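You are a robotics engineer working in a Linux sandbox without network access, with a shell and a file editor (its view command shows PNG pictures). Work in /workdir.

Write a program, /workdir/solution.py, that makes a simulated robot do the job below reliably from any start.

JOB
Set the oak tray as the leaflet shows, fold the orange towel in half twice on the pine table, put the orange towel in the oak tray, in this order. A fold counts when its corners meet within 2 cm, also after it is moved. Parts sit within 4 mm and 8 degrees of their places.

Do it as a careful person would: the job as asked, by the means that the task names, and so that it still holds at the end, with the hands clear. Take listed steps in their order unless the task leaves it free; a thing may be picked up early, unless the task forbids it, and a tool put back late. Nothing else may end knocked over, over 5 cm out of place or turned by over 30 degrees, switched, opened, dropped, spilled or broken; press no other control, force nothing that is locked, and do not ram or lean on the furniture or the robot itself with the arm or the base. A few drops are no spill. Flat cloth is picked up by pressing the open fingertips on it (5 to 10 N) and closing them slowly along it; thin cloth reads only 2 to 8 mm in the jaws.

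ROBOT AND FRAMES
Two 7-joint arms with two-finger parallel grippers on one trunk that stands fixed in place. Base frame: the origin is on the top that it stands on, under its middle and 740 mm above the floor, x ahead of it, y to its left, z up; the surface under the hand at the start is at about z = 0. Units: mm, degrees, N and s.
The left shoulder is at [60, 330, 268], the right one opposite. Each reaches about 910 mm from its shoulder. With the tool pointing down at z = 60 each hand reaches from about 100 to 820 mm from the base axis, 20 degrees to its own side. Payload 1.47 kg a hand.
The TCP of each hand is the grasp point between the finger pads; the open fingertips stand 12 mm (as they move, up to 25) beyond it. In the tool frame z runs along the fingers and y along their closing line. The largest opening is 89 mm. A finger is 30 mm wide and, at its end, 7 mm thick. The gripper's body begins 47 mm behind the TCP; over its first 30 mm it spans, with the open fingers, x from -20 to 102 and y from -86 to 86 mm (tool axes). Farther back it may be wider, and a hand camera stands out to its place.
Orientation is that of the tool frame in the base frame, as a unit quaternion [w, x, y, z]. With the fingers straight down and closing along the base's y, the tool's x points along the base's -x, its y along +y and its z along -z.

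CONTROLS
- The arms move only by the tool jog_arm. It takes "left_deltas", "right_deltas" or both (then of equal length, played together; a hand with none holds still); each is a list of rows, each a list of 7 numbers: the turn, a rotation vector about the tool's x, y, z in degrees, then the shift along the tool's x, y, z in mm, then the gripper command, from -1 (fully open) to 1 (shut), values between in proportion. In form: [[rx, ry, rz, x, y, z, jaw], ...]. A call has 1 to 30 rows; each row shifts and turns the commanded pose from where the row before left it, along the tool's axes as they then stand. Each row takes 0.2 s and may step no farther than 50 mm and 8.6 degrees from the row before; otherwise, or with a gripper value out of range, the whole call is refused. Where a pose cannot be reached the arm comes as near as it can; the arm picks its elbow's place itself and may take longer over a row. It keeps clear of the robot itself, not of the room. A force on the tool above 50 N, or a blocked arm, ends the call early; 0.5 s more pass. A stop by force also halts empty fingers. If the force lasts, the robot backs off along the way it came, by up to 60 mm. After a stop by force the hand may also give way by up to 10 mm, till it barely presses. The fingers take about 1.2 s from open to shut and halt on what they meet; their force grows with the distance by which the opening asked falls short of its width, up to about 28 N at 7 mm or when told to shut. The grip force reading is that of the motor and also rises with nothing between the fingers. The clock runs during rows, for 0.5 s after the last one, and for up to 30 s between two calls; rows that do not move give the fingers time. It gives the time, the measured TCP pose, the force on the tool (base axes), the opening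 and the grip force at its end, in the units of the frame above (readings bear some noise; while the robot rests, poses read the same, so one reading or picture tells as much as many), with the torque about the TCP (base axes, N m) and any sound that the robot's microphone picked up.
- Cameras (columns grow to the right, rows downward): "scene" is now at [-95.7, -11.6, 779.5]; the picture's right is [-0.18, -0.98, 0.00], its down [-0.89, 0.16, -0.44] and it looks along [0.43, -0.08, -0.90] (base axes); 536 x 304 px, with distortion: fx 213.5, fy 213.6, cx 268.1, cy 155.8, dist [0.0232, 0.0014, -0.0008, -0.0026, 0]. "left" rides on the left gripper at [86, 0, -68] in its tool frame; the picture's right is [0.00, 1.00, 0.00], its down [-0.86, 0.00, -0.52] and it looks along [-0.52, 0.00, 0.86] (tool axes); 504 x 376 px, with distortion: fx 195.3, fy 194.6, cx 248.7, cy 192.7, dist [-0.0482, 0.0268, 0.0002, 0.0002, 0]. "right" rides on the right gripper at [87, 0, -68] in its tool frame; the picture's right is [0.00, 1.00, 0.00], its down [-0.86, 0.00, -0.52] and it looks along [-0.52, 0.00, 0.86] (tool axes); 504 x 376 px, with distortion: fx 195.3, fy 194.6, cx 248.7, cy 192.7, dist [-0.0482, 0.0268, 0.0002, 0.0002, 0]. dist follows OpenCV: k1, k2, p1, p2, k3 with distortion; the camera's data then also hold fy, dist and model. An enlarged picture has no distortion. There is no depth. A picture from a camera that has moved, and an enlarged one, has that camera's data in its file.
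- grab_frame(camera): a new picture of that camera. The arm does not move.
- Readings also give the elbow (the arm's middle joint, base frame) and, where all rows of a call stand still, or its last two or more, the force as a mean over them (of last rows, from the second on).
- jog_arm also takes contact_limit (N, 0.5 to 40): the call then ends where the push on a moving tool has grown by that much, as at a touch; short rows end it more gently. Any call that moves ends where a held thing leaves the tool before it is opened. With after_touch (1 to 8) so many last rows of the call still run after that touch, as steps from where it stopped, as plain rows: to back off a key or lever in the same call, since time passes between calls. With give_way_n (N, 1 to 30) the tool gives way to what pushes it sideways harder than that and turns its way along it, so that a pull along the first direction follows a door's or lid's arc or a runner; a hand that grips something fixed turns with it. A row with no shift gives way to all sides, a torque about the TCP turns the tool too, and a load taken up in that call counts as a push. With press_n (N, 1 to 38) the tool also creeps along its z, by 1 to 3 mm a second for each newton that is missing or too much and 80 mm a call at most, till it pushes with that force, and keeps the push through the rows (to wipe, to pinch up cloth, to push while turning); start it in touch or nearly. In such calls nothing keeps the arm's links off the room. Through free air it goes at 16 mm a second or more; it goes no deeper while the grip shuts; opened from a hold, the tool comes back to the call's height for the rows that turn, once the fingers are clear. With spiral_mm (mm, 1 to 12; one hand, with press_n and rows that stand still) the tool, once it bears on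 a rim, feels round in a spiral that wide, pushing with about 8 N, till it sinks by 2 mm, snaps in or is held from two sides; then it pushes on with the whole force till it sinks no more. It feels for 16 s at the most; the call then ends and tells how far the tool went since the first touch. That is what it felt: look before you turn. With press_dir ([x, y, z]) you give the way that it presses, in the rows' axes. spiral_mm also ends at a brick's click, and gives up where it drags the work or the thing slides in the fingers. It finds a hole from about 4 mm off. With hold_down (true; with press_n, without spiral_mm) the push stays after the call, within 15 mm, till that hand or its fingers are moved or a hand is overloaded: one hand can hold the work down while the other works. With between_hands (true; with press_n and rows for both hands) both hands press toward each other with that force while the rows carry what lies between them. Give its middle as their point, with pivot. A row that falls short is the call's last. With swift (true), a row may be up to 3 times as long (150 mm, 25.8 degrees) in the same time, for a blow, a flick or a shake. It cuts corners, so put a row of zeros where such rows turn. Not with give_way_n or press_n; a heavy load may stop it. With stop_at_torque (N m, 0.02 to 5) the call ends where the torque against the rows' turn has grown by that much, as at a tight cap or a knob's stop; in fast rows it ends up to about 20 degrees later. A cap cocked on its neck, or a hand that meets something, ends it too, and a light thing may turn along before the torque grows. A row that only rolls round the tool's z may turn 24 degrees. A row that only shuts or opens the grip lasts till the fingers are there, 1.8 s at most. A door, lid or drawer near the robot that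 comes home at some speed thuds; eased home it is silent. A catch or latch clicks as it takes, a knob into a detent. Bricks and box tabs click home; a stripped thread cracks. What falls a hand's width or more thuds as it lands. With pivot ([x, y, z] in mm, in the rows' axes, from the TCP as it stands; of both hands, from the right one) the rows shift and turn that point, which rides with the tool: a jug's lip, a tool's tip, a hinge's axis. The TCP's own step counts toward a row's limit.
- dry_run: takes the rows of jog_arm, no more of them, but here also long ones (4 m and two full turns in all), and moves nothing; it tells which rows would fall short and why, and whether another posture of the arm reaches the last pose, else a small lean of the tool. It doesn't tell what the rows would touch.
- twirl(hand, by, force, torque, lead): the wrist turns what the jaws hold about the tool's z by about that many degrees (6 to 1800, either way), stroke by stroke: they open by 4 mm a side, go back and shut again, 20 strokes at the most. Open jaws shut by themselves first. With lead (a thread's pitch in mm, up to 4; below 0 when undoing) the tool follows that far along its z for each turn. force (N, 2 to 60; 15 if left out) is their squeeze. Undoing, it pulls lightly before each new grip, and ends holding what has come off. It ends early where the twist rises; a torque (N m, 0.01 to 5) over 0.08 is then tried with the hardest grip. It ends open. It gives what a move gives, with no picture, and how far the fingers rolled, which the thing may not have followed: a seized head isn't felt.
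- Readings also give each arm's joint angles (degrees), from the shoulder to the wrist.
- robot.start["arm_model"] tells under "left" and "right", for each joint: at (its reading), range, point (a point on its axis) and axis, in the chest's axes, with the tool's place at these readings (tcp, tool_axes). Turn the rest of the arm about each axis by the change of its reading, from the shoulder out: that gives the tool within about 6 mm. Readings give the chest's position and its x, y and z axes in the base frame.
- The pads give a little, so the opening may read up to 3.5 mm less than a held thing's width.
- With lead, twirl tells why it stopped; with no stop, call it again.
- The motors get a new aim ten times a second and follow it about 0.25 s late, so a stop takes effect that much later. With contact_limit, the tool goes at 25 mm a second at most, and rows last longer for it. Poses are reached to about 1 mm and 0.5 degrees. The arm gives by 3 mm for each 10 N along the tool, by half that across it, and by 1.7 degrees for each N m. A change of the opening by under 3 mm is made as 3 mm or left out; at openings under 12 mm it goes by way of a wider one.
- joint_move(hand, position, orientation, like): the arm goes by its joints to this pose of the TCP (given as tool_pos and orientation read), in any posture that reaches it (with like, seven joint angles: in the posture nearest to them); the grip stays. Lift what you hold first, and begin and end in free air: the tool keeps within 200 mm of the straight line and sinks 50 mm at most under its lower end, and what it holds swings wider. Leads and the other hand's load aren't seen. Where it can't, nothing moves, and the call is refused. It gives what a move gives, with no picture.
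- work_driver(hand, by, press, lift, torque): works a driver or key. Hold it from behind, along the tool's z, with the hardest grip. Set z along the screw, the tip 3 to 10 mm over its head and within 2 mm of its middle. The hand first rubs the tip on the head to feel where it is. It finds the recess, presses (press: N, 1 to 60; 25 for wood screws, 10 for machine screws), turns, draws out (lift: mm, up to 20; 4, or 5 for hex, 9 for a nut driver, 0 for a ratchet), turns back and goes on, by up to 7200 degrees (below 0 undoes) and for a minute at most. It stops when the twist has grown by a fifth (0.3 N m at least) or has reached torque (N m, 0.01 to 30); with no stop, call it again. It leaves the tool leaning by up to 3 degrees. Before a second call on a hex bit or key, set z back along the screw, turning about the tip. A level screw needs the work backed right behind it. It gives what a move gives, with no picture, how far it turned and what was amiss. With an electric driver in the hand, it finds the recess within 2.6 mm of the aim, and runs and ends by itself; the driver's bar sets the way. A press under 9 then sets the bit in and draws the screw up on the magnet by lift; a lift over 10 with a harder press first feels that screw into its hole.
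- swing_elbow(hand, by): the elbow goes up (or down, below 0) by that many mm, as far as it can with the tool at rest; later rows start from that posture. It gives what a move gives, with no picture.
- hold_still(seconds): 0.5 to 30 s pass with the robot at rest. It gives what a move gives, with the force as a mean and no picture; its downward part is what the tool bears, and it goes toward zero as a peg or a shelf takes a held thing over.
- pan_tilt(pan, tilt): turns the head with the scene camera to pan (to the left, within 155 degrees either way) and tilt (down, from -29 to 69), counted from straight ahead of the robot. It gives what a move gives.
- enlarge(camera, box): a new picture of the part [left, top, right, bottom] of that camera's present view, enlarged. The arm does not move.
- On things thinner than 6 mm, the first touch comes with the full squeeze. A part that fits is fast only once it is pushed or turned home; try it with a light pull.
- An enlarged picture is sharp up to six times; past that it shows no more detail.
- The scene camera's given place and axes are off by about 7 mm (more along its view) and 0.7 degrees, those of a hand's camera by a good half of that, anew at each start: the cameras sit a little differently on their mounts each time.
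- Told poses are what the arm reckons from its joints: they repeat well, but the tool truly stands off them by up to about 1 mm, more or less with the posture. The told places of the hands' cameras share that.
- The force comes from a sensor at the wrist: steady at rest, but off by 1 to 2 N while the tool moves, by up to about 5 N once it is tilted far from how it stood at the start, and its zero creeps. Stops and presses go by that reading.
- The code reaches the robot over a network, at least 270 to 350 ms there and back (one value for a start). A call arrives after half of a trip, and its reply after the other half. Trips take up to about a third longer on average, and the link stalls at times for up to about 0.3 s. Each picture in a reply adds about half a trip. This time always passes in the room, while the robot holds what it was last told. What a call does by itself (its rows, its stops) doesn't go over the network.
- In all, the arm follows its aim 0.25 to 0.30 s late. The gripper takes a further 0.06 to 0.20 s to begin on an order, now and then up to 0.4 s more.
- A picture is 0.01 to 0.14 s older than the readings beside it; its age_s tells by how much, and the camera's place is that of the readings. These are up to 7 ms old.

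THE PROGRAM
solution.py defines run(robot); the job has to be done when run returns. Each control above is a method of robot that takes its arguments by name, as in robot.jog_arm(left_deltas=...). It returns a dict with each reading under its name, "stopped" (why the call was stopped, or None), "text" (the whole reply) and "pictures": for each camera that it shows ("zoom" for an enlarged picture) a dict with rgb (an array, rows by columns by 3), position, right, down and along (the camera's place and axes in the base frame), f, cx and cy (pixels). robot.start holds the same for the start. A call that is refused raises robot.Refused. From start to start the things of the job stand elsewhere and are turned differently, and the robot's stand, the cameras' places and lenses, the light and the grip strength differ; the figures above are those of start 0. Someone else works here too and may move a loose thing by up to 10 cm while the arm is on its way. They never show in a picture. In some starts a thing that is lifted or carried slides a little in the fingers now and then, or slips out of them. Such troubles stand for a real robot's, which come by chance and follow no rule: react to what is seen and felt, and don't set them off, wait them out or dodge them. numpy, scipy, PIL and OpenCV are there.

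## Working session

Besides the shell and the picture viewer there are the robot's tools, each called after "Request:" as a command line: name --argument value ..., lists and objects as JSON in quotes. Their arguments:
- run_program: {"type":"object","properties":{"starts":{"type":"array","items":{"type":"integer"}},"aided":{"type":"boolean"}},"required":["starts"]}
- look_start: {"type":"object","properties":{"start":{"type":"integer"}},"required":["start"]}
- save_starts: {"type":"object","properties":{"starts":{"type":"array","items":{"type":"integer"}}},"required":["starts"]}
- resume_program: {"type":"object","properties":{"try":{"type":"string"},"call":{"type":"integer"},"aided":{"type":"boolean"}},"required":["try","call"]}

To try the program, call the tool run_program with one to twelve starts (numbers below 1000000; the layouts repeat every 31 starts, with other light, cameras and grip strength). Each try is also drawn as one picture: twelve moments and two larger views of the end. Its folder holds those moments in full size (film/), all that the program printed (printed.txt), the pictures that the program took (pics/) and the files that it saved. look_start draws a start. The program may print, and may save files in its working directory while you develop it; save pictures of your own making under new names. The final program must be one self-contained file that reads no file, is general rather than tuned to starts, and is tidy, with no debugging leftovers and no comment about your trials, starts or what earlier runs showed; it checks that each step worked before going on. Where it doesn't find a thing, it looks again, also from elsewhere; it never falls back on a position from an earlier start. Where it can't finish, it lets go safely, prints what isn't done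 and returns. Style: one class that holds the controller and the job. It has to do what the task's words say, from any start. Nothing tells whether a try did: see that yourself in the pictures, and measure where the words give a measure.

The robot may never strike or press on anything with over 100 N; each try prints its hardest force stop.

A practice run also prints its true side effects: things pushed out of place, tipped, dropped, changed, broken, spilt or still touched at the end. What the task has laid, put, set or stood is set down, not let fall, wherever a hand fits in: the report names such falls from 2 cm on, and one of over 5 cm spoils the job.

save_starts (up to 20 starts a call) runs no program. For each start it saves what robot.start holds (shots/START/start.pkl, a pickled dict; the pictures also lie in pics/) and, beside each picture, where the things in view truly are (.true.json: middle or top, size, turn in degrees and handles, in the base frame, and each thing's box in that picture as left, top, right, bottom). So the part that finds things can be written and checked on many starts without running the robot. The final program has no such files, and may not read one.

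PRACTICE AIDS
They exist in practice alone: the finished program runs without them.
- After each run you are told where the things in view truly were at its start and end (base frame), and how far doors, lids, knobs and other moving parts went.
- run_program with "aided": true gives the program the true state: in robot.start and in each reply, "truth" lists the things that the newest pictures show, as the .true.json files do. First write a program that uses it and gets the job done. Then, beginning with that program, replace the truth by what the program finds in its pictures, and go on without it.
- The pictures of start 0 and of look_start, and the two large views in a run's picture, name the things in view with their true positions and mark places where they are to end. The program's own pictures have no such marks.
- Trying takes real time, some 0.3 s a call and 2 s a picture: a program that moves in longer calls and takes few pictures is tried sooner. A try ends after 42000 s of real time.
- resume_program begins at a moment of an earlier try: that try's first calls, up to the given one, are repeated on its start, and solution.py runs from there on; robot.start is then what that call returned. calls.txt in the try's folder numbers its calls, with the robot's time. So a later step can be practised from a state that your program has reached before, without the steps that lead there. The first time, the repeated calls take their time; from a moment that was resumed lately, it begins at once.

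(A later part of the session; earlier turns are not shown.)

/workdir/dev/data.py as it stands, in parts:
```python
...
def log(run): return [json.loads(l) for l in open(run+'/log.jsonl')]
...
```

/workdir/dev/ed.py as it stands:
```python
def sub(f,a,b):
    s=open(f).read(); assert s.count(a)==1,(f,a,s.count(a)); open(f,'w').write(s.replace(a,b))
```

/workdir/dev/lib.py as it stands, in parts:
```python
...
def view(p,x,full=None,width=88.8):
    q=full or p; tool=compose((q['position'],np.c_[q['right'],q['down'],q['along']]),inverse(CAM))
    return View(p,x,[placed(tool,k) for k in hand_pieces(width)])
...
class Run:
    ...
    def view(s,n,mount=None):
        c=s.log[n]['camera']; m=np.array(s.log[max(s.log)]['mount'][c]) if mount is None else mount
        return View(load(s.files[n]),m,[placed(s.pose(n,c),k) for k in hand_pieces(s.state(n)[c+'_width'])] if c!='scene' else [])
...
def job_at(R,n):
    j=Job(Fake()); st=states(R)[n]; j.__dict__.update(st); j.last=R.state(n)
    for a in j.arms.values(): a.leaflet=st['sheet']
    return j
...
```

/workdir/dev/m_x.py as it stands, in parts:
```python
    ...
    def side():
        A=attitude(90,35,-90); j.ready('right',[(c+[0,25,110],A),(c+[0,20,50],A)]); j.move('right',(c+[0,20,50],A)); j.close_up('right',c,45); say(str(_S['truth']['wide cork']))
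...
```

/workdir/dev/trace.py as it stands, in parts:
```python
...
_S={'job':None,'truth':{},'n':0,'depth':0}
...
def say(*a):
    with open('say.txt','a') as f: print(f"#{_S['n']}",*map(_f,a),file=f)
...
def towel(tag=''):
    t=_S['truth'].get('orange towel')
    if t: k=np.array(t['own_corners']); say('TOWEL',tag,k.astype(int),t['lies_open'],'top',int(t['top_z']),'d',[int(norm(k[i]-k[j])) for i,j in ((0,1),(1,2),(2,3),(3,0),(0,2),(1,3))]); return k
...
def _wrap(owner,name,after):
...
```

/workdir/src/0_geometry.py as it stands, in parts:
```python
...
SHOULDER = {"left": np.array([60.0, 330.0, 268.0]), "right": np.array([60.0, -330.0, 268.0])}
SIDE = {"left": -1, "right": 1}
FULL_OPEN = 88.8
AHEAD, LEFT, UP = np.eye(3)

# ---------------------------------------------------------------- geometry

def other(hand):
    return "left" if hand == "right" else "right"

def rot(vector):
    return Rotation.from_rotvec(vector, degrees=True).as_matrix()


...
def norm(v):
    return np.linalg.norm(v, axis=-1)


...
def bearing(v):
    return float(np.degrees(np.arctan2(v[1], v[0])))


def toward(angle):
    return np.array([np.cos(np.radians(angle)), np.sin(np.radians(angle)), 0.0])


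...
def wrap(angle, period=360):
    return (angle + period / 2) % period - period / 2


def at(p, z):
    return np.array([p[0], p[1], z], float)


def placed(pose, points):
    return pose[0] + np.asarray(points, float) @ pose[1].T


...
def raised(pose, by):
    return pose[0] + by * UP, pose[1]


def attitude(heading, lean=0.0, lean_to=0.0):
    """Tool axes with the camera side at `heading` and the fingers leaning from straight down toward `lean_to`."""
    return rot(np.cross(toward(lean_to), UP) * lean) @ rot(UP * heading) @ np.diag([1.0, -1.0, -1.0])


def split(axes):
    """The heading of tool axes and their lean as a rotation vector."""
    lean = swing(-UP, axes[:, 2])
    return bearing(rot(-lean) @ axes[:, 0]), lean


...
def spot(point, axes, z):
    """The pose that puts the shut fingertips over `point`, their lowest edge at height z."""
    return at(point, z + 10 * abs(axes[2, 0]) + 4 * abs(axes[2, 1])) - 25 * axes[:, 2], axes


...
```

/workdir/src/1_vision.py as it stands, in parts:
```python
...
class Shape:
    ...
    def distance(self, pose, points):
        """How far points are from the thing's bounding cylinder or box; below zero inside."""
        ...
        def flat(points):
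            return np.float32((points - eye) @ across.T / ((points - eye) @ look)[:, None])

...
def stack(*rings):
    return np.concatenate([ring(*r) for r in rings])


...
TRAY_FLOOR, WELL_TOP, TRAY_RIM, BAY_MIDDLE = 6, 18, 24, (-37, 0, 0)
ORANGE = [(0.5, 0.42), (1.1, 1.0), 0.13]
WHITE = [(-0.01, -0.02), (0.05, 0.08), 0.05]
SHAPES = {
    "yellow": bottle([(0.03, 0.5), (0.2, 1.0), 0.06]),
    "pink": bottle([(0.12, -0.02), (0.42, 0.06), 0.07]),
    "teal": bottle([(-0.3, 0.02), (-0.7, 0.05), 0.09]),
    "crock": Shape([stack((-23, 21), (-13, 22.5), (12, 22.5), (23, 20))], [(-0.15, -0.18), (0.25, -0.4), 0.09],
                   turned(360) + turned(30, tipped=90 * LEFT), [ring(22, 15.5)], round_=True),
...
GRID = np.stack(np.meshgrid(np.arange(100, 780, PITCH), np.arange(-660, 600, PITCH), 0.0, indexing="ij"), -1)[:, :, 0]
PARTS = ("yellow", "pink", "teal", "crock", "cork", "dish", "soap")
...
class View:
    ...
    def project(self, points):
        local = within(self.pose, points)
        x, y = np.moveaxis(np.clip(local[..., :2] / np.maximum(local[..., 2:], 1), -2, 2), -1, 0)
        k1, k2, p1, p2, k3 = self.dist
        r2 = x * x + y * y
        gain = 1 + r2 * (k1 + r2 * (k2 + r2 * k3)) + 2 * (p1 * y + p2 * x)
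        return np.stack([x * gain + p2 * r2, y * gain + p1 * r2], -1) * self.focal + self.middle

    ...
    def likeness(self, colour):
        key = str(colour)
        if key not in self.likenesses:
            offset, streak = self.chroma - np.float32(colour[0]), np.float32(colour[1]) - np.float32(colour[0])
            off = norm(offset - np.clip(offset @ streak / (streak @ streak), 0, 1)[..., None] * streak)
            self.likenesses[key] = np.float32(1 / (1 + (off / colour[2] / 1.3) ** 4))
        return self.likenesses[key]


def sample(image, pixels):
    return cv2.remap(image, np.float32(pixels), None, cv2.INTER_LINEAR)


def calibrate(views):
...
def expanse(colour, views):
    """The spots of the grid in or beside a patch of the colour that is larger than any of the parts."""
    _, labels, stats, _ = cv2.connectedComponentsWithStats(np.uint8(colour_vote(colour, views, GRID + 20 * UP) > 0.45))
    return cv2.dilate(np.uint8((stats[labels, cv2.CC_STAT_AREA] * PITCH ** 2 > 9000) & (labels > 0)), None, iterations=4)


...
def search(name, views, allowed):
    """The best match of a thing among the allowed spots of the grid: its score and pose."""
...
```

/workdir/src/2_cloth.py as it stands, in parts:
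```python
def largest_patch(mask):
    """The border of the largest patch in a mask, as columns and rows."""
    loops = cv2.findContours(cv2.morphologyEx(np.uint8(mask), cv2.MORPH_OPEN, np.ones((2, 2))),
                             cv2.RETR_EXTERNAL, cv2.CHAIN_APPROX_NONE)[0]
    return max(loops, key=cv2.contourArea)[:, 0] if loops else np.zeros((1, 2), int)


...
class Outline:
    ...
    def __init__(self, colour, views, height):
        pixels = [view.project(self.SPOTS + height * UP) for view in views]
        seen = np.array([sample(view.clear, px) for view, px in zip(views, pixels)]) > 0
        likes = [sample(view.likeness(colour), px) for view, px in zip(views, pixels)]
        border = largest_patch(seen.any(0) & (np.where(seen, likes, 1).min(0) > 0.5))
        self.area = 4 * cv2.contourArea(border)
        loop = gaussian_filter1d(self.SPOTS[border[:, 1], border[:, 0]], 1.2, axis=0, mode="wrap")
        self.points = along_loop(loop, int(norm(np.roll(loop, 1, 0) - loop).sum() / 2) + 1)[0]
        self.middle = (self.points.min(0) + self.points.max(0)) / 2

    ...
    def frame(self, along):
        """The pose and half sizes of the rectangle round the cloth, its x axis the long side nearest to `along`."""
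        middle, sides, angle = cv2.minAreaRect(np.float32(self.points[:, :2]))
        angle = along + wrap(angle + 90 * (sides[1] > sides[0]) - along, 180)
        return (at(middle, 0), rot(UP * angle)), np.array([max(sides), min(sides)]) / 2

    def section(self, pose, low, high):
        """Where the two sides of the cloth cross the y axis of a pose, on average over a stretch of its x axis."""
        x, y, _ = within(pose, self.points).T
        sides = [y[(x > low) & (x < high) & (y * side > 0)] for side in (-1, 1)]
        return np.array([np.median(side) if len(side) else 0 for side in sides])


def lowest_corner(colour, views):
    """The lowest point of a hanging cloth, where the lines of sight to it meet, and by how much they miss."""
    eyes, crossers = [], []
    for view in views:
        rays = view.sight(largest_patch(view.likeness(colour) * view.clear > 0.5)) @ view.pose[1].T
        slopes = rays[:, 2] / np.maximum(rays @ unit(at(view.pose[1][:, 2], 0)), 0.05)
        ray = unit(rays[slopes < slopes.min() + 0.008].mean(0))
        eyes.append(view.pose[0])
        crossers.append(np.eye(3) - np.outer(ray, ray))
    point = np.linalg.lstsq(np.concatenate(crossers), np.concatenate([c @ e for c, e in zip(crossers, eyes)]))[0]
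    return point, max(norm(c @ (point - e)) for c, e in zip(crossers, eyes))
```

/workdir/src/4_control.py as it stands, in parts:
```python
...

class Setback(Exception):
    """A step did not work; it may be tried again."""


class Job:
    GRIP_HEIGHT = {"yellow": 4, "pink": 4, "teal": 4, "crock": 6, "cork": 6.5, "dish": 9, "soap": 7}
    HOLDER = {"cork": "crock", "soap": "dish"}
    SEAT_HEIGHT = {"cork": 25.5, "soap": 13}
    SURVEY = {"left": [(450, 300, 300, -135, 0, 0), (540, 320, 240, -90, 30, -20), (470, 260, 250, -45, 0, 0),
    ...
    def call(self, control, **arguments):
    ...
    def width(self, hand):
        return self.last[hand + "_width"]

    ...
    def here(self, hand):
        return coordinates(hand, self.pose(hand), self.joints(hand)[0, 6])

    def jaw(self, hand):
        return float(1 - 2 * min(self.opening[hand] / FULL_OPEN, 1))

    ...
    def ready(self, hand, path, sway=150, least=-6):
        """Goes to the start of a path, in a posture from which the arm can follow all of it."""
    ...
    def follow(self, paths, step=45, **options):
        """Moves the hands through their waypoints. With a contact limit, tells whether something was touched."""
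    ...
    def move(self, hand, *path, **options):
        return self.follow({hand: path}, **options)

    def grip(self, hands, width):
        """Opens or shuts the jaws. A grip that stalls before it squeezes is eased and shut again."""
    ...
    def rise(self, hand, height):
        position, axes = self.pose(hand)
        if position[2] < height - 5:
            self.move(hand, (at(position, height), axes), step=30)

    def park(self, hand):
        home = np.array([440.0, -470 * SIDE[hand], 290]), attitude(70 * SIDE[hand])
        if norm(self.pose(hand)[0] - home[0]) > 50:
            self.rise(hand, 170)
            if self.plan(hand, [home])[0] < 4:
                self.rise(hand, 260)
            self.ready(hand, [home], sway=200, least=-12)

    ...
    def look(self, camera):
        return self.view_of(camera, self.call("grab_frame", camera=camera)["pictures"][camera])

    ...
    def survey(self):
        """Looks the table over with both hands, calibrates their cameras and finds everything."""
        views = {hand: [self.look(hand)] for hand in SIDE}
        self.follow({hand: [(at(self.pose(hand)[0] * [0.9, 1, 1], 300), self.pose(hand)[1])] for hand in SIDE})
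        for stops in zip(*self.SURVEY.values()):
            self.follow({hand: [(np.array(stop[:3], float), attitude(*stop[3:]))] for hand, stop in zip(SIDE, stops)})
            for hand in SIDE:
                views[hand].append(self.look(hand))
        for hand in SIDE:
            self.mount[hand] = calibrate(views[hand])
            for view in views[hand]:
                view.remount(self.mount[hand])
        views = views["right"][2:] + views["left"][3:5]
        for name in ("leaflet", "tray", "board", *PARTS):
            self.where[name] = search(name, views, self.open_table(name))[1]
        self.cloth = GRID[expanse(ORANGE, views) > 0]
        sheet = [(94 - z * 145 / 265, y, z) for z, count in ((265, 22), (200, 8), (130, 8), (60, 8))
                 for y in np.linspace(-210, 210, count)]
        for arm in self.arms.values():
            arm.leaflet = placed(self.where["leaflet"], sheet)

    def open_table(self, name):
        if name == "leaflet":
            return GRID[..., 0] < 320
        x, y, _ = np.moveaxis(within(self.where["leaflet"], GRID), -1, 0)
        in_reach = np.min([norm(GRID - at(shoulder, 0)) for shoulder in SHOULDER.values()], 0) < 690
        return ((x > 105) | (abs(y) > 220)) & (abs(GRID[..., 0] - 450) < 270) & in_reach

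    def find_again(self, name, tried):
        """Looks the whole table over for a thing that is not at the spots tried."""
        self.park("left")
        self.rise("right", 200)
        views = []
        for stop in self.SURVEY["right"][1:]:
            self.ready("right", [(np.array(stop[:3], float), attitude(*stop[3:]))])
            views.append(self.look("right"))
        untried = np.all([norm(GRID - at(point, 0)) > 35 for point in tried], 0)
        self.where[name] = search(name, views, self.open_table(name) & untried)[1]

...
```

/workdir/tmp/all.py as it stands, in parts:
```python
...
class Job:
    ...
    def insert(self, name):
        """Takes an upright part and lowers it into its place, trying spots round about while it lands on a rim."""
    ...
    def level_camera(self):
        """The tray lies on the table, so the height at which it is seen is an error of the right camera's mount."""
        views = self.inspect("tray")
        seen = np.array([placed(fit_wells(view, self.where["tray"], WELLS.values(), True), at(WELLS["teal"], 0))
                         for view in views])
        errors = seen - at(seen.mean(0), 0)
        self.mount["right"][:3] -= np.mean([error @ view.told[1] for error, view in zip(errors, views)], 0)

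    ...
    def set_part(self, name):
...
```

```bash
cd /workdir && python3 - <<'P'
import sys; sys.path.insert(0,'dev')
from ed import sub
f='src/2_cloth.py'; s=open(f).read()
b=s.index('        loop = gaussian_filter1d')
s='''

def cloth_patch(redness, share):
    """The largest patch that is redder than wood, cut off at a share of its own redness: its mask and its border."""
    level, mask, border = 0.52, np.zeros(redness.shape, bool), np.zeros((1, 2), np.int32)
    for _ in range(2):
        loops = cv2.findContours(cv2.morphologyEx(np.uint8(redness > level), cv2.MORPH_OPEN, np.ones((3, 3))),
                                 cv2.RETR_EXTERNAL, cv2.CHAIN_APPROX_NONE)[0]
        if loops:
            border = max(loops, key=cv2.contourArea)[:, 0]
            mask = cv2.fillPoly(np.zeros(redness.shape, np.uint8), [border], 1) > 0
            level = share * np.median(redness[mask])
    return mask, border


class Outline:
    """The border of the towel on a level, where all views that show a spot agree on its colour."""
    SPOTS = np.stack(np.meshgrid(np.arange(250, 750, 1.5), np.arange(-560, 660, 1.5), 0.0, indexing="ij"), -1)[:, :, 0]

    def __init__(self, views, height, allowed, share=0.58):
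        pixels = [view.project(self.SPOTS + height * UP) for view in views]
        seen = np.array([sample(view.clear, px) for view, px in zip(views, pixels)]) > 0
        redness = np.where(seen, [sample(view.redness(), px) for view, px in zip(views, pixels)], 9).min(0)
        mask, border = cloth_patch(redness * (seen.any(0) & allowed), share)
        self.inside, self.area = self.SPOTS[::3, ::3][mask[::3, ::3]], 1.5 ** 2 * mask.sum()
        if self.area < 4000:
            raise Setback("the towel is not to be seen")
'''+s[b:]
s=s.replace('def lowest_corner(colour, views):','def lowest_corner(views):').replace('largest_patch(view.likeness(colour) * view.clear > 0.5)','cloth_patch(view.redness() * view.clear, 0.66)[1]')
open(f,'w').write(s)
sub('src/1_vision.py','''        return self.likenesses[key]
''','''        return self.likenesses[key]

    def redness(self):
        """Red over green, allowing for the way the camera bleaches bright colours."""
        red, green, _ = cv2.split(cv2.GaussianBlur(np.float32(self.rgb), (0, 0), 0.6))
        return np.log((red + 20) / (green + 20)) / (1 - (red / 310) ** 2)
''')
sub('src/1_vision.py','ORANGE = [(0.5, 0.42), (1.1, 1.0), 0.13]\n','')
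sub('src/4_control.py','''class Setback(Exception):
    """A step did not work; it may be tried again."""


''','')
sub('src/0_geometry.py','''

# ---------------------------------------------------------------- geometry
''','''

class Setback(Exception):
    """A step did not work; it may be tried again."""


# ---------------------------------------------------------------- geometry
''')
sub('src/4_control.py','''        views = views["right"][2:] + views["left"][3:5]
        for name in ("leaflet", "tray", "board", *PARTS):
            self.where[name] = search(name, views, self.open_table(name))[1]
        self.cloth = GRID[expanse(ORANGE, views) > 0]
''','''        for name in ("leaflet", "tray", "board", *PARTS):
            self.where[name] = search(name, views["right"][2:] + views["left"][3:5], self.open_table(name))[1]
        self.cloth = Outline(views["left"][1:4], 12, self.bare_table()).inside
''')
sub('src/4_control.py','''    def find_again(self''','''    def bare_table(self):
        """The spots of an outline that are not on the tray or the board, whose wood is nearly the towel's colour."""
        return np.all([SHAPES[name].distance(self.where[name], Outline.SPOTS + 4 * UP) > 5 for name in ("tray", "board")], 0)

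    def find_again(self''')
P
cat > src/6_towel.py <<'P'

    # ------------------------------------------------------------ handling the towel

    def lane(self):
        """The y from which the table is free for the towel, to the left of the tray."""
        return placed(self.where["tray"], SHAPES["tray"].points)[:, 1].max() + 62

    def see_towel(self, middle, height, z=300):
        """The towel's outline from two sides, by the left hand."""
        out = bearing(middle - SHOULDER["left"]) / 2
        headings = sorted((out - 80, out + 80), key=lambda heading: abs(heading - self.here("left")[3]))
        path = [(at(middle, z) + 0.1 * z * toward(heading), attitude(heading)) for heading in headings]
        self.rise("left", 150)
        self.ready("left", path)
        views = [self.look("left")]
        self.move("left", path[1])
        return Outline(views + [self.look("left")], height, self.bare_table())

    def pinch(self, spots, width, least, then):
        """Presses the open fingertips on the cloth at each hand's point and heading, shuts them and lifts a little."""
        poses = {hand: spot(point, attitude(heading), 0) for hand, (point, heading) in spots.items()}
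        for hand, pose in poses.items():
            self.rise(hand, 100)
            self.opening[hand] = width
            self.ready(hand, [raised(pose, 90), pose, raised(pose, 90), *then[hand]])
        self.follow({hand: [raised(pose, spots[hand][0][2] + 1)] for hand, pose in poses.items()}, step=30)
        jaws = np.r_[[self.jaw(hand)] * 5, np.linspace(self.jaw(hand), 1, 7)]
        self.call("jog_arm", **{hand + "_deltas": [[0] * 6 + [jaw] for jaw in jaws.tolist()] for hand in spots}, press_n=6)
        self.grip(spots, 0)
        self.follow({hand: [raised(pose, 25)] for hand, pose in poses.items()}, step=15)
        if min(map(self.width, spots)) < least:
            raise Setback("the jaws did not get the towel")

    def over_edge(self, hand, y, heading, drop, end, lean):
        """The way out over the table's far edge with a hanging cloth, down, and back, which draws it out flat."""
        out = np.clip(bearing([FAR_EDGE, y] - SHOULDER[hand][:2]), -20, 20)
        stops = ((FAR_EDGE - 110, drop + 50, 35, out), (FAR_EDGE + 20, drop + 20, 48, out), (FAR_EDGE + 25, 50, 48, out),
                 (FAR_EDGE - 50, 20, 45, out), (end, 10, lean, 0))
        return [spot([x, y], attitude(heading, *leaning), z) for x, z, *leaning in stops]

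    def leave(self, hands, width):
        """Lets go of a cloth that was drawn toward the robot, and backs away from it."""
        self.grip(hands, width)
        paths = {}
        for hand in hands:
            position, axes = self.pose(hand)
            paths[hand] = [(position + [-12, -6 * SIDE[hand] * (len(hands) - 1), 18], axes), (position + [40, 0, 130], axes)]
        self.follow(paths)

    def see_tail(self, near):
        """The lowest corner of the hanging towel, by the right hand from the side."""
        views = []
        for aside in (45, -45):
            self.move("right", (near + aside * SIDEWAYS[:, 1] - 125 * SIDEWAYS[:, 2] + 20 * UP, SIDEWAYS))
            views.append(self.look("right"))
        tail, miss = lowest_corner(views)
        if miss > 8 or norm((tail - near)[:2]) > 150 or tail[2] < 70:
            raise Setback("the towel does not hang by a corner")
        return tail

    def take_diagonal(self, outline):
        """Lifts the towel by a corner and catches the opposite one, which hangs lowest. Gives their distance."""
        y, heading = self.lane(), -130
        top, tail = np.array([535, y + 110, 610]), np.array([525, y + 60, 135])
        point, inward, _ = min(outline.tips(), key=lambda tip: tip[2] + 0.15 * (tip[0] - outline.middle) @ toward(30))
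        self.pinch({"left": (at(point + 6 * toward(inward), 4), inward)}, 46, 1,
                   {"left": [(top, attitude(heading, 35, -20)), *self.diagonal(470)["left"]]})
        self.move("left", raised(self.pose("left"), 190), (top, attitude(heading, 35, -20)), step=40)
        self.opening["right"] = FULL_OPEN
        self.ready("right", [(tail - 130 * SIDEWAYS[:, 2] + 20 * UP, SIDEWAYS), (tail, SIDEWAYS), *self.diagonal(470)["right"]])
        tail = self.see_tail(tail)
        held = placed(self.pose("left"), 20 * UP)
        turn = np.clip(wrap(-100 - bearing(tail - held)), -55, 70)
        self.move("left", (top, attitude(heading + turn, 35, -20)))
        self.call("hold_still", seconds=1)
        tail = at(held, 0) + rot(UP * turn) @ (tail - at(held, 0))
        for _ in range(3):
            tail = self.see_tail(tail)
            catch = tail + 6 * UP - 14 * SIDEWAYS[:, 2]
            self.move("right", (catch - 70 * SIDEWAYS[:, 2], SIDEWAYS), (catch, SIDEWAYS), step=25)
            self.grip(["right"], 0)
            if self.width("right") > 1:
                return norm(held - tail)
            self.grip(["right"], FULL_OPEN)
        raise Setback("the jaws did not get the hanging corner")

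    def diagonal(self, span):
        """The way to lay the towel down by its diagonal, so that the other corners trail behind on the table."""
        ends = {"left": (self.lane() + span, attitude(-70, 20, -10)), "right": (self.lane(), attitude(70, 30, 25))}
        return {hand: [spot([x, y], axes, z) for x, z in ((490, 340), (450, 300), (690, 25))] for hand, (y, axes) in ends.items()}

    def take_long_edge(self, span):
        """Lays the diagonal down and moves the left hand to the corner that shares a long edge with the right's."""
        y, paths = self.lane(), self.diagonal(span)
        self.follow({hand: path[:1] for hand, path in paths.items()}, step=35)
        self.follow({hand: path[1:] for hand, path in paths.items()}, step=25)
        self.move("left", raised(self.pose("left"), -15))
        self.grip(["left"], 50)
        axes = self.pose("left")[1]
        self.move("left", spot([700, y + span + 25], axes, 40), spot([680, y + span + 25], axes, 120))
        expected = np.array([475, y + 0.67 * span, 0])
        outline = self.see_towel(expected + 30 * AHEAD, 4, 230)
        tips = [tip for tip in outline.tips() if norm(tip[0] - expected) < 110 and tip[2] < 120]
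        if not tips:
            raise Setback("the towel's next corner does not show")
        point, inward, _ = min(tips, key=lambda tip: norm(tip[0] - expected))
        right, left = self.over_edge("right", y, 45, 280, 450, 15), lambda far: self.over_edge("left", far, -45, 280, 450, 15)
        self.pinch({"left": (at(point + 6 * toward(inward), 4), inward)}, 46, 1, {"left": left(y + 390)})
        self.follow({"left": [raised(self.pose("left"), 70), left(y + 330)[0]],
                     "right": [raised(self.pose("right"), 75), right[0]]}, step=35)
        self.ready("right", right)
        self.move("left", left(y + 425)[0], contact_limit=3.5)
        far = placed(self.pose("left"), 25 * UP)[1] - 8
        if abs(far - y - TOWEL[0]) > 30:
            raise Setback("the hands do not hold the ends of a long edge")
        self.follow({"left": left(far), "right": right}, step=25)
        self.leave(SIDE, 45)

    def fold_lengthwise(self, outline):
        """Lifts the flat towel by the middles of its short edges, so that it folds, and draws it onto the table."""
        frame, (length, _) = outline.frame(90)
        ends = {hand: placed(frame, [-side * (length - 15), outline.section(frame, *sorted((-side * length, -side * 0.6 * length)))
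                                     .mean(), 4]) for hand, side in SIDE.items()}
        along, span = bearing(ends["left"] - ends["right"]), norm(ends["left"] - ends["right"])
        paths = {hand: self.over_edge(hand, self.lane() + 15 + (hand == "left") * (span + 4), 90 * SIDE[hand], 140, 480, 20)
                 for hand in SIDE}
        self.pinch({hand: (ends[hand], along + 180 * (hand == "left")) for hand in SIDE}, 60, 1.5, paths)
        self.follow({hand: [raised(self.pose(hand), 70), *path] for hand, path in paths.items()}, step=25)
        self.leave(SIDE, 40)

    def fold_across(self, outline):
        """Lifts the strip by its middle, so that it folds again, and draws it onto the table."""
        frame, (length, breadth) = outline.frame(90)
        across = frame[0], frame[1] @ rot(UP * 90)
        point = placed(across, [-breadth + 55, outline.section(across, -0.8 * breadth, 0.8 * breadth).mean(), 10])
        path = self.over_edge("left", self.lane() + 90, -90, 200, 490, 30)
        self.pinch({"left": (point, bearing(across[1][:, 0]))}, 65, 6, {"left": path})
        self.move("left", raised(self.pose("left"), 200), *path, step=25)
        self.leave(["left"], 40)
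P
sed -i 's/^FULL_OPEN = 88.8/FULL_OPEN = 88.8\nFAR_EDGE, TOWEL = 730, (395, 275)/' src/0_geometry.py
cat >> src/0_geometry.py <<'P'


SIDEWAYS = attitude(80, 75, 80)
P
cat >> dev/trace.py <<'P'
def _corners():
    t=_S['truth'].get('orange towel'); return np.array(t['own_corners']) if t else np.zeros((4,3))
_oi=Outline.__init__
def _o(self,views,height,*a,**k):
    _oi(self,views,height,*a,**k); K=_corners(); lo=np.r_[self.points.min(0)[:2]-25]; hi=self.points.max(0)[:2]+25
    G=np.stack(np.meshgrid(np.arange(hi[0],lo[0],-1.),np.arange(hi[1],lo[1],-1.),float(height),indexing='ij'),-1)[:,:,0]
    im=sample(views[-1].rgb,views[-1].project(G))[:,:,::-1].copy(); P=lambda p:np.int32((hi-p[...,:2])[...,::-1])
    cv2.polylines(im,[P(self.points)],True,(255,0,0),1)
    for i,c in enumerate(K): cv2.circle(im,tuple(P(c).tolist()),2,(0,160,0),-1); cv2.putText(im,str(i),tuple((P(c)+[3,-3]).tolist()),0,.4,(0,120,0),1)
    for p,d,an in self.tips(): cv2.line(im,tuple(P(p).tolist()),tuple(P(p+15*toward(d)).tolist()),(255,255,255),1)
    cv2.imwrite(f"c{_S['n']:03d}.jpg",im); f,h=self.frame(90)
    say('outline',int(self.area/100),2*h,f[0][:2],bearing(f[1][:,0]),'tips',[(int(an),int(norm(K[:,:2]-p[:2]).argmin()),(K[norm(K[:,:2]-p[:2]).argmin()]-p)[:2]@rot(UP*d)[:2,:2]) for p,d,an in self.tips()[:4]]); towel()
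Outline.__init__=_o
def _tl(r,views):
    K=_corners(); say('tail',r[0],r[1],'err',r[0]-K[K[:,2].argmin()]); v=views[-1]; im=v.rgb[:,:,::-1].copy(); cv2.polylines(im,[cloth_patch(v.redness()*v.clear,.66)[1]],True,(255,0,0),1)
    cv2.circle(im,tuple(np.int32(v.project(r[0])).tolist()),3,(0,255,0),1); cv2.imwrite(f"t{_S['n']:03d}.jpg",im)
_wrap(globals(),'lowest_corner',_tl)
_wrap(Job,'take_diagonal',lambda r,s,*a:towel('caught %d'%r))
def clear_table(j):
    j.survey(); j.level_camera(); T=_S['truth']
    for n in PARTS[:4]:
        if j.where[n][0][0]>372 and j.where[n][0][1]>j.lane()-50: j.set_part(n)
    j.park('right')
P
cat > dev/m_t.py <<'P'
@guarded
def run(robot):
    j = Job(robot); clear_table(j); say('CLEARED')
    o=j.see_towel(j.cloth.mean(0),10,240)
    j.take_long_edge(j.take_diagonal(o)-5)
    j.fold_lengthwise(j.see_towel(np.array([570,j.lane()+195,0]),4))
    j.park('right')
    j.fold_across(j.see_towel(np.array([550,j.lane()+195,0]),8))
    j.see_towel(np.array([570,j.lane()+100,0]),12,200)
P
dev/mk.sh m_t; python3 - <<'P'
import sys; sys.path.insert(0,'/workdir/dev')
from lib import *
j=job_at(Run('039_start6'),267); print(j.lane(), j.bare_table().mean())
P
```

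```text
38.80751703361568 0.797194309170357
```

Request:
run_program --starts '[15,4,2,18,27,16]' --aided true

```text
start 15: the program ran to its end; ended at 213 s after 85 calls; force stops 0; side effects: none; picture: runs/040_start15/film.png
truly, at the start (base frame, mm): oak tray middle [569.0, -211.0, 12.0], turned 84.0 degrees; teal miniature middle [346.0, 27.0, 44.0], turned -23.0 degrees; pink miniature middle [364.0, 90.0, 44.0], turned -94.0 degrees; yellow miniature middle [321.0, -155.0, 44.0], turned 111.0 degrees; stoneware crock middle [345.0, -80.0, 31.0], turned 90.0 degrees; wide cork middle [379.0, -143.0, 19.0], turned 9.0 degrees; china dish middle [345.0, -287.0, 20.0], turned 90.0 degrees; olive soap tablet middle [345.0, -214.0, 19.0], turned 90.0 degrees; orange towel middle [506.0, 173.0, 26.0], its own corners [[510.0, 250.0, 4.0], [406.0, 155.0, 15.0], [593.0, 123.0, 3.0], [499.0, 231.0, 84.0]], 23% lying open; pine table top [340.0, -60.0, 0.0], turned -90.0 degrees; oak tray top [565.0, -249.0, 6.0], turned 84.0 degrees; yellow t-shirt middle [606.0, -491.0, 31.0], its own corners (two of the hem, then the upper outer ends) [[574.0, -503.0, 9.0], [600.0, -510.0, 1.0], [664.0, -578.0, 1.0], [579.0, -392.0, 2.0]], the middle of its top edge [650.0, -475.0, 2.0], 22% lying open; oak tray leaflet middle [166.0, 16.0, 133.0], turned 90.0 degrees; toiletries board middle [345.0, -100.0, 4.0], turned 90.0 degrees
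truly, at the end (base frame, mm): oak tray middle [569.0, -211.0, 12.0], turned 84.0 degrees; teal miniature middle [346.0, 27.0, 44.0], turned -23.0 degrees; pink miniature middle [364.0, 90.0, 44.0], turned -94.0 degrees; yellow miniature middle [321.0, -155.0, 44.0], turned 111.0 degrees; stoneware crock middle [345.0, -80.0, 31.0], turned 90.0 degrees; wide cork middle [379.0, -143.0, 19.0], turned 9.0 degrees; china dish middle [345.0, -287.0, 20.0], turned 90.0 degrees; olive soap tablet middle [345.0, -214.0, 19.0], turned 90.0 degrees; orange towel middle [569.0, 180.0, 3.0], its own corners [[681.0, -28.0, 3.0], [712.0, 370.0, 4.0], [444.0, 382.0, 15.0], [411.0, -1.0, 3.0]], 98% lying open; pine table top [340.0, -60.0, 0.0], turned -90.0 degrees; oak tray top [565.0, -249.0, 6.0], turned 84.0 degrees; toiletries board middle [345.0, -100.0, 4.0], turned 90.0 degrees; oak tray leaflet middle [166.0, 16.0, 133.0], turned 90.0 degrees

start 4: the program ran to its end; ended at 158 s after 79 calls; force stops 0; side effects: wt towel is still touched; picture: runs/040_start4/film.png
truly, at the start (base frame, mm): oak tray middle [577.0, -181.0, 12.0], turned 89.0 degrees; teal miniature middle [387.0, 99.0, 44.0], turned -121.0 degrees; pink miniature middle [345.0, 147.0, 44.0], turned 90.0 degrees; yellow miniature middle [329.0, 65.0, 44.0], turned 85.0 degrees; stoneware crock middle [371.0, -28.0, 31.0], turned -157.0 degrees; wide cork middle [353.0, -102.0, 19.0], turned 3.0 degrees; china dish middle [324.0, -261.0, 20.0], turned 79.0 degrees; olive soap tablet middle [345.0, -164.0, 19.0], turned 90.0 degrees; orange towel middle [598.0, 281.0, 20.0], its own corners [[573.0, 349.0, 3.0], [493.0, 234.0, 15.0], [687.0, 241.0, 3.0], [671.0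, 328.0, 9.0]], 30% lying open; pine table top [340.0, -10.0, 0.0], turned -90.0 degrees; oak tray top [576.0, -219.0, 6.0], turned 89.0 degrees; yellow t-shirt middle [606.0, -441.0, 31.0], its own corners (two of the hem, then the upper outer ends) [[574.0, -453.0, 9.0], [600.0, -460.0, 1.0], [664.0, -528.0, 1.0], [579.0, -342.0, 2.0]], the middle of its top edge [650.0, -425.0, 2.0], 22% lying open; oak tray leaflet middle [165.0, 21.0, 133.0], turned 91.0 degrees; toiletries board middle [345.0, -50.0, 4.0], turned 90.0 degrees
truly, at the end (base frame, mm): oak tray middle [578.0, -181.0, 12.0], turned 89.0 degrees; teal miniature middle [552.0, -90.0, 42.0], turned -122.0 degrees; pink miniature middle [345.0, 147.0, 44.0], turned 90.0 degrees; yellow miniature middle [329.0, 65.0, 44.0], turned 85.0 degrees; stoneware crock middle [371.0, -28.0, 31.0], turned -157.0 degrees; wide cork middle [353.0, -102.0, 19.0], turned 3.0 degrees; china dish middle [324.0, -261.0, 20.0], turned 79.0 degrees; olive soap tablet middle [345.0, -164.0, 19.0], turned 90.0 degrees; orange towel middle [546.0, 98.0, 388.0], its own corners [[559.0, 100.0, 249.0], [547.0, 132.0, 604.0], [529.0, 123.0, 372.0], [596.0, 77.0, 162.0]], 16% lying open; pine table top [340.0, -10.0, 0.0], turned -90.0 degrees; oak tray top [577.0, -219.0, 6.0], turned 89.0 degrees; toiletries board middle [345.0, -50.0, 4.0], turned 90.0 degrees; oak tray leaflet middle [165.0, 21.0, 133.0], turned 91.0 degrees

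start 2: the program ran to its end; ended at 237 s after 108 calls; force stops 0; side effects: wt towel is still touched; picture: runs/040_start2/film.png
truly, at the start (base frame, mm): oak tray middle [577.0, -214.0, 12.0], turned 90.0 degrees; teal miniature middle [405.0, -7.0, 36.0], turned -28.0 degrees; pink miniature middle [334.0, 48.0, 44.0], turned -136.0 degrees; yellow miniature middle [345.0, -65.0, 44.0], turned 90.0 degrees; stoneware crock middle [345.0, -130.0, 31.0], turned 90.0 degrees; wide cork middle [345.0, -200.0, 19.0], turned 90.0 degrees; china dish middle [312.0, -352.0, 20.0], turned -139.0 degrees; olive soap tablet middle [329.0, -261.0, 19.0], turned 117.0 degrees; orange towel middle [642.0, 143.0, 20.0], its own corners [[635.0, 215.0, 3.0], [526.0, 124.0, 15.0], [714.0, 82.0, 3.0], [720.0, 192.0, 3.0]], 31% lying open; pine table top [340.0, -110.0, 0.0], turned -90.0 degrees; oak tray top [577.0, -252.0, 6.0], turned 90.0 degrees; oak tray leaflet middle [172.0, -58.0, 133.0], turned 91.0 degrees; toiletries board middle [345.0, -150.0, 4.0], turned 90.0 degrees
truly, at the end (base frame, mm): oak tray middle [577.0, -214.0, 12.0], turned 90.0 degrees; teal miniature middle [548.0, -123.0, 42.0], turned -28.0 degrees; pink miniature middle [334.0, 48.0, 44.0], turned -136.0 degrees; yellow miniature middle [346.0, -65.0, 44.0], turned 90.0 degrees; stoneware crock middle [346.0, -130.0, 31.0], turned 90.0 degrees; wide cork middle [346.0, -200.0, 19.0], turned 90.0 degrees; china dish middle [314.0, -352.0, 20.0], turned -139.0 degrees; olive soap tablet middle [348.0, -262.0, 19.0], turned 116.0 degrees; orange towel middle [520.0, 166.0, 6.0], its own corners [[552.0, -65.0, 3.0], [688.0, 307.0, 4.0], [437.0, 396.0, 23.0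], [555.0, 35.0, 3.0]], 72% lying open; pine table top [340.0, -110.0, 0.0], turned -90.0 degrees; oak tray top [577.0, -252.0, 6.0], turned 90.0 degrees; toiletries board middle [346.0, -150.0, 4.0], turned 90.0 degrees; oak tray leaflet middle [189.0, -62.0, 133.0], turned 95.0 degrees

start 18: the program ran to its end; ended at 199 s after 97 calls; force stops 0; side effects: wt towel is still touched; picture: runs/040_start18/film.png
truly, at the start (base frame, mm): oak tray middle [556.0, -136.0, 12.0], turned 94.0 degrees; teal miniature middle [422.0, 43.0, 36.0], turned -6.0 degrees; pink miniature middle [347.0, 153.0, 44.0], turned -83.0 degrees; yellow miniature middle [348.0, 73.0, 44.0], turned -26.0 degrees; stoneware crock middle [339.0, -27.0, 31.0], turned 92.0 degrees; wide cork middle [342.0, -97.0, 19.0], turned 92.0 degrees; china dish middle [329.0, -250.0, 20.0], turned -177.0 degrees; olive soap tablet middle [344.0, -161.0, 19.0], turned 92.0 degrees; orange towel middle [623.0, 314.0, 18.0], its own corners [[589.0, 371.0, 3.0], [532.0, 237.0, 15.0], [717.0, 290.0, 3.0], [672.0, 392.0, 4.0]], 32% lying open; pine table top [340.0, -10.0, 0.0], turned -90.0 degrees; oak tray top [558.0, -174.0, 6.0], turned 94.0 degrees; toiletries board middle [340.0, -47.0, 4.0], turned 92.0 degrees; oak tray leaflet middle [166.0, -14.0, 133.0], turned 89.0 degrees; yellow t-shirt middle [606.0, -442.0, 31.0], its own corners (two of the hem, then the upper outer ends) [[574.0, -453.0, 9.0], [600.0, -460.0, 1.0], [664.0, -528.0, 1.0], [579.0, -342.0, 2.0]], the middle of its top edge [649.0, -425.0, 2.0], 22% lying open
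truly, at the end (base frame, mm): oak tray middle [556.0, -136.0, 12.0], turned 94.0 degrees; teal miniature middle [522.0, -48.0, 42.0], turned -2.0 degrees; pink miniature middle [347.0, 153.0, 44.0], turned -83.0 degrees; yellow miniature middle [348.0, 73.0, 44.0], turned -26.0 degrees; stoneware crock middle [339.0, -27.0, 31.0], turned 92.0 degrees; wide cork middle [342.0, -97.0, 19.0], turned 92.0 degrees; china dish middle [329.0, -250.0, 20.0], turned -177.0 degrees; olive soap tablet middle [344.0, -161.0, 19.0], turned 92.0 degrees; orange towel middle [647.0, 287.0, 13.0], its own corners [[539.0, 184.0, 5.0], [711.0, 522.0, 5.0], [634.0, 377.0, 3.0], [688.0, 67.0, 38.0]], 51% lying open; pine table top [340.0, -10.0, 0.0], turned -90.0 degrees; oak tray top [558.0, -174.0, 6.0], turned 94.0 degrees; toiletries board middle [340.0, -47.0, 4.0], turned 92.0 degrees

start 27: the program ran to its end; ended at 228 s after 98 calls; force stops 0; side effects: wt towel is still touched; picture: runs/040_start27/film.png
truly, at the start (base frame, mm): oak tray middle [592.0, -159.0, 12.0], turned -94.0 degrees; teal miniature middle [422.0, 67.0, 36.0], turned 83.0 degrees; pink miniature middle [345.0, 147.0, 44.0], turned 90.0 degrees; yellow miniature middle [414.0, -60.0, 36.0], turned 91.0 degrees; stoneware crock middle [345.0, -30.0, 31.0], turned 90.0 degrees; wide cork middle [345.0, -100.0, 19.0], turned 90.0 degrees; china dish middle [345.0, -237.0, 20.0], turned 90.0 degrees; olive soap tablet middle [324.0, -153.0, 19.0], turned 91.0 degrees; orange towel middle [573.0, 268.0, 22.0], its own corners [[600.0, 342.0, 3.0], [466.0, 281.0, 12.0], [632.0, 194.0, 3.0], [581.0, 331.0, 55.0]], 27% lying open; pine table top [340.0, -10.0, 0.0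], turned -90.0 degrees; oak tray top [594.0, -121.0, 6.0], turned -94.0 degrees; yellow t-shirt middle [606.0, -441.0, 31.0], its own corners (two of the hem, then the upper outer ends) [[574.0, -453.0, 9.0], [600.0, -460.0, 1.0], [664.0, -528.0, 1.0], [579.0, -342.0, 2.0]], the middle of its top edge [650.0, -425.0, 2.0], 22% lying open; oak tray leaflet middle [171.0, 21.0, 133.0], turned 93.0 degrees; toiletries board middle [345.0, -50.0, 4.0], turned 90.0 degrees
truly, at the end (base frame, mm): oak tray middle [592.0, -159.0, 12.0], turned -94.0 degrees; teal miniature middle [615.0, -249.0, 42.0], turned 79.0 degrees; pink miniature middle [345.0, 147.0, 44.0], turned 90.0 degrees; yellow miniature middle [414.0, -60.0, 36.0], turned 91.0 degrees; stoneware crock middle [345.0, -30.0, 31.0], turned 90.0 degrees; wide cork middle [345.0, -100.0, 19.0], turned 90.0 degrees; china dish middle [345.0, -237.0, 20.0], turned 90.0 degrees; olive soap tablet middle [324.0, -153.0, 19.0], turned 91.0 degrees; orange towel middle [643.0, 264.0, 12.0], its own corners [[523.0, 164.0, 5.0], [709.0, 492.0, 4.0], [644.0, 357.0, 3.0], [686.0, 45.0, 33.0]], 49% lying open; pine table top [340.0, -10.0, 0.0], turned -90.0 degrees; oak tray top [594.0, -121.0, 6.0], turned -94.0 degrees; toiletries board middle [345.0, -50.0, 4.0], turned 90.0 degrees

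start 16: the program ran to its end; ended at 202 s after 96 calls; force stops 0; side effects: wt towel is still touched; picture: runs/040_start16/film.png
truly, at the start (base frame, mm): oak tray middle [582.0, -255.0, 12.0], turned 91.0 degrees; teal miniature middle [423.0, 7.0, 36.0], turned -96.0 degrees; pink miniature middle [333.0, 54.0, 44.0], turned -152.0 degrees; yellow miniature middle [345.0, -65.0, 44.0], turned 90.0 degrees; stoneware crock middle [345.0, -130.0, 31.0], turned 90.0 degrees; wide cork middle [320.0, -196.0, 19.0], turned 46.0 degrees; china dish middle [345.0, -337.0, 20.0], turned 90.0 degrees; olive soap tablet middle [329.0, -265.0, 19.0], turned 177.0 degrees; orange towel middle [552.0, 164.0, 21.0], its own corners [[523.0, 225.0, 3.0], [465.0, 90.0, 15.0], [652.0, 141.0, 3.0], [525.0, 237.0, 65.0]], 30% lying open; pine table top [340.0, -110.0, 0.0], turned -90.0 degrees; oak tray top [583.0, -293.0, 6.0], turned 91.0 degrees; toiletries board middle [345.0, -150.0, 4.0], turned 90.0 degrees; oak tray leaflet middle [165.0, -34.0, 133.0], turned 89.0 degrees
truly, at the end (base frame, mm): oak tray middle [582.0, -255.0, 12.0], turned 91.0 degrees; teal miniature middle [552.0, -165.0, 42.0], turned -95.0 degrees; pink miniature middle [333.0, 54.0, 44.0], turned -152.0 degrees; yellow miniature middle [345.0, -65.0, 44.0], turned 90.0 degrees; stoneware crock middle [345.0, -130.0, 31.0], turned 90.0 degrees; wide cork middle [320.0, -196.0, 19.0], turned 46.0 degrees; china dish middle [345.0, -337.0, 20.0], turned 90.0 degrees; olive soap tablet middle [329.0, -265.0, 19.0], turned 177.0 degrees; orange towel middle [652.0, 165.0, 15.0], its own corners [[546.0, 66.0, 5.0], [704.0, 401.0, 3.0], [587.0, 275.0, 8.0],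 [690.0, -54.0, 37.0]], 45% lying open; pine table top [340.0, -110.0, 0.0], turned -90.0 degrees; toiletries board middle [345.0, -150.0, 4.0], turned 90.0 degrees
```

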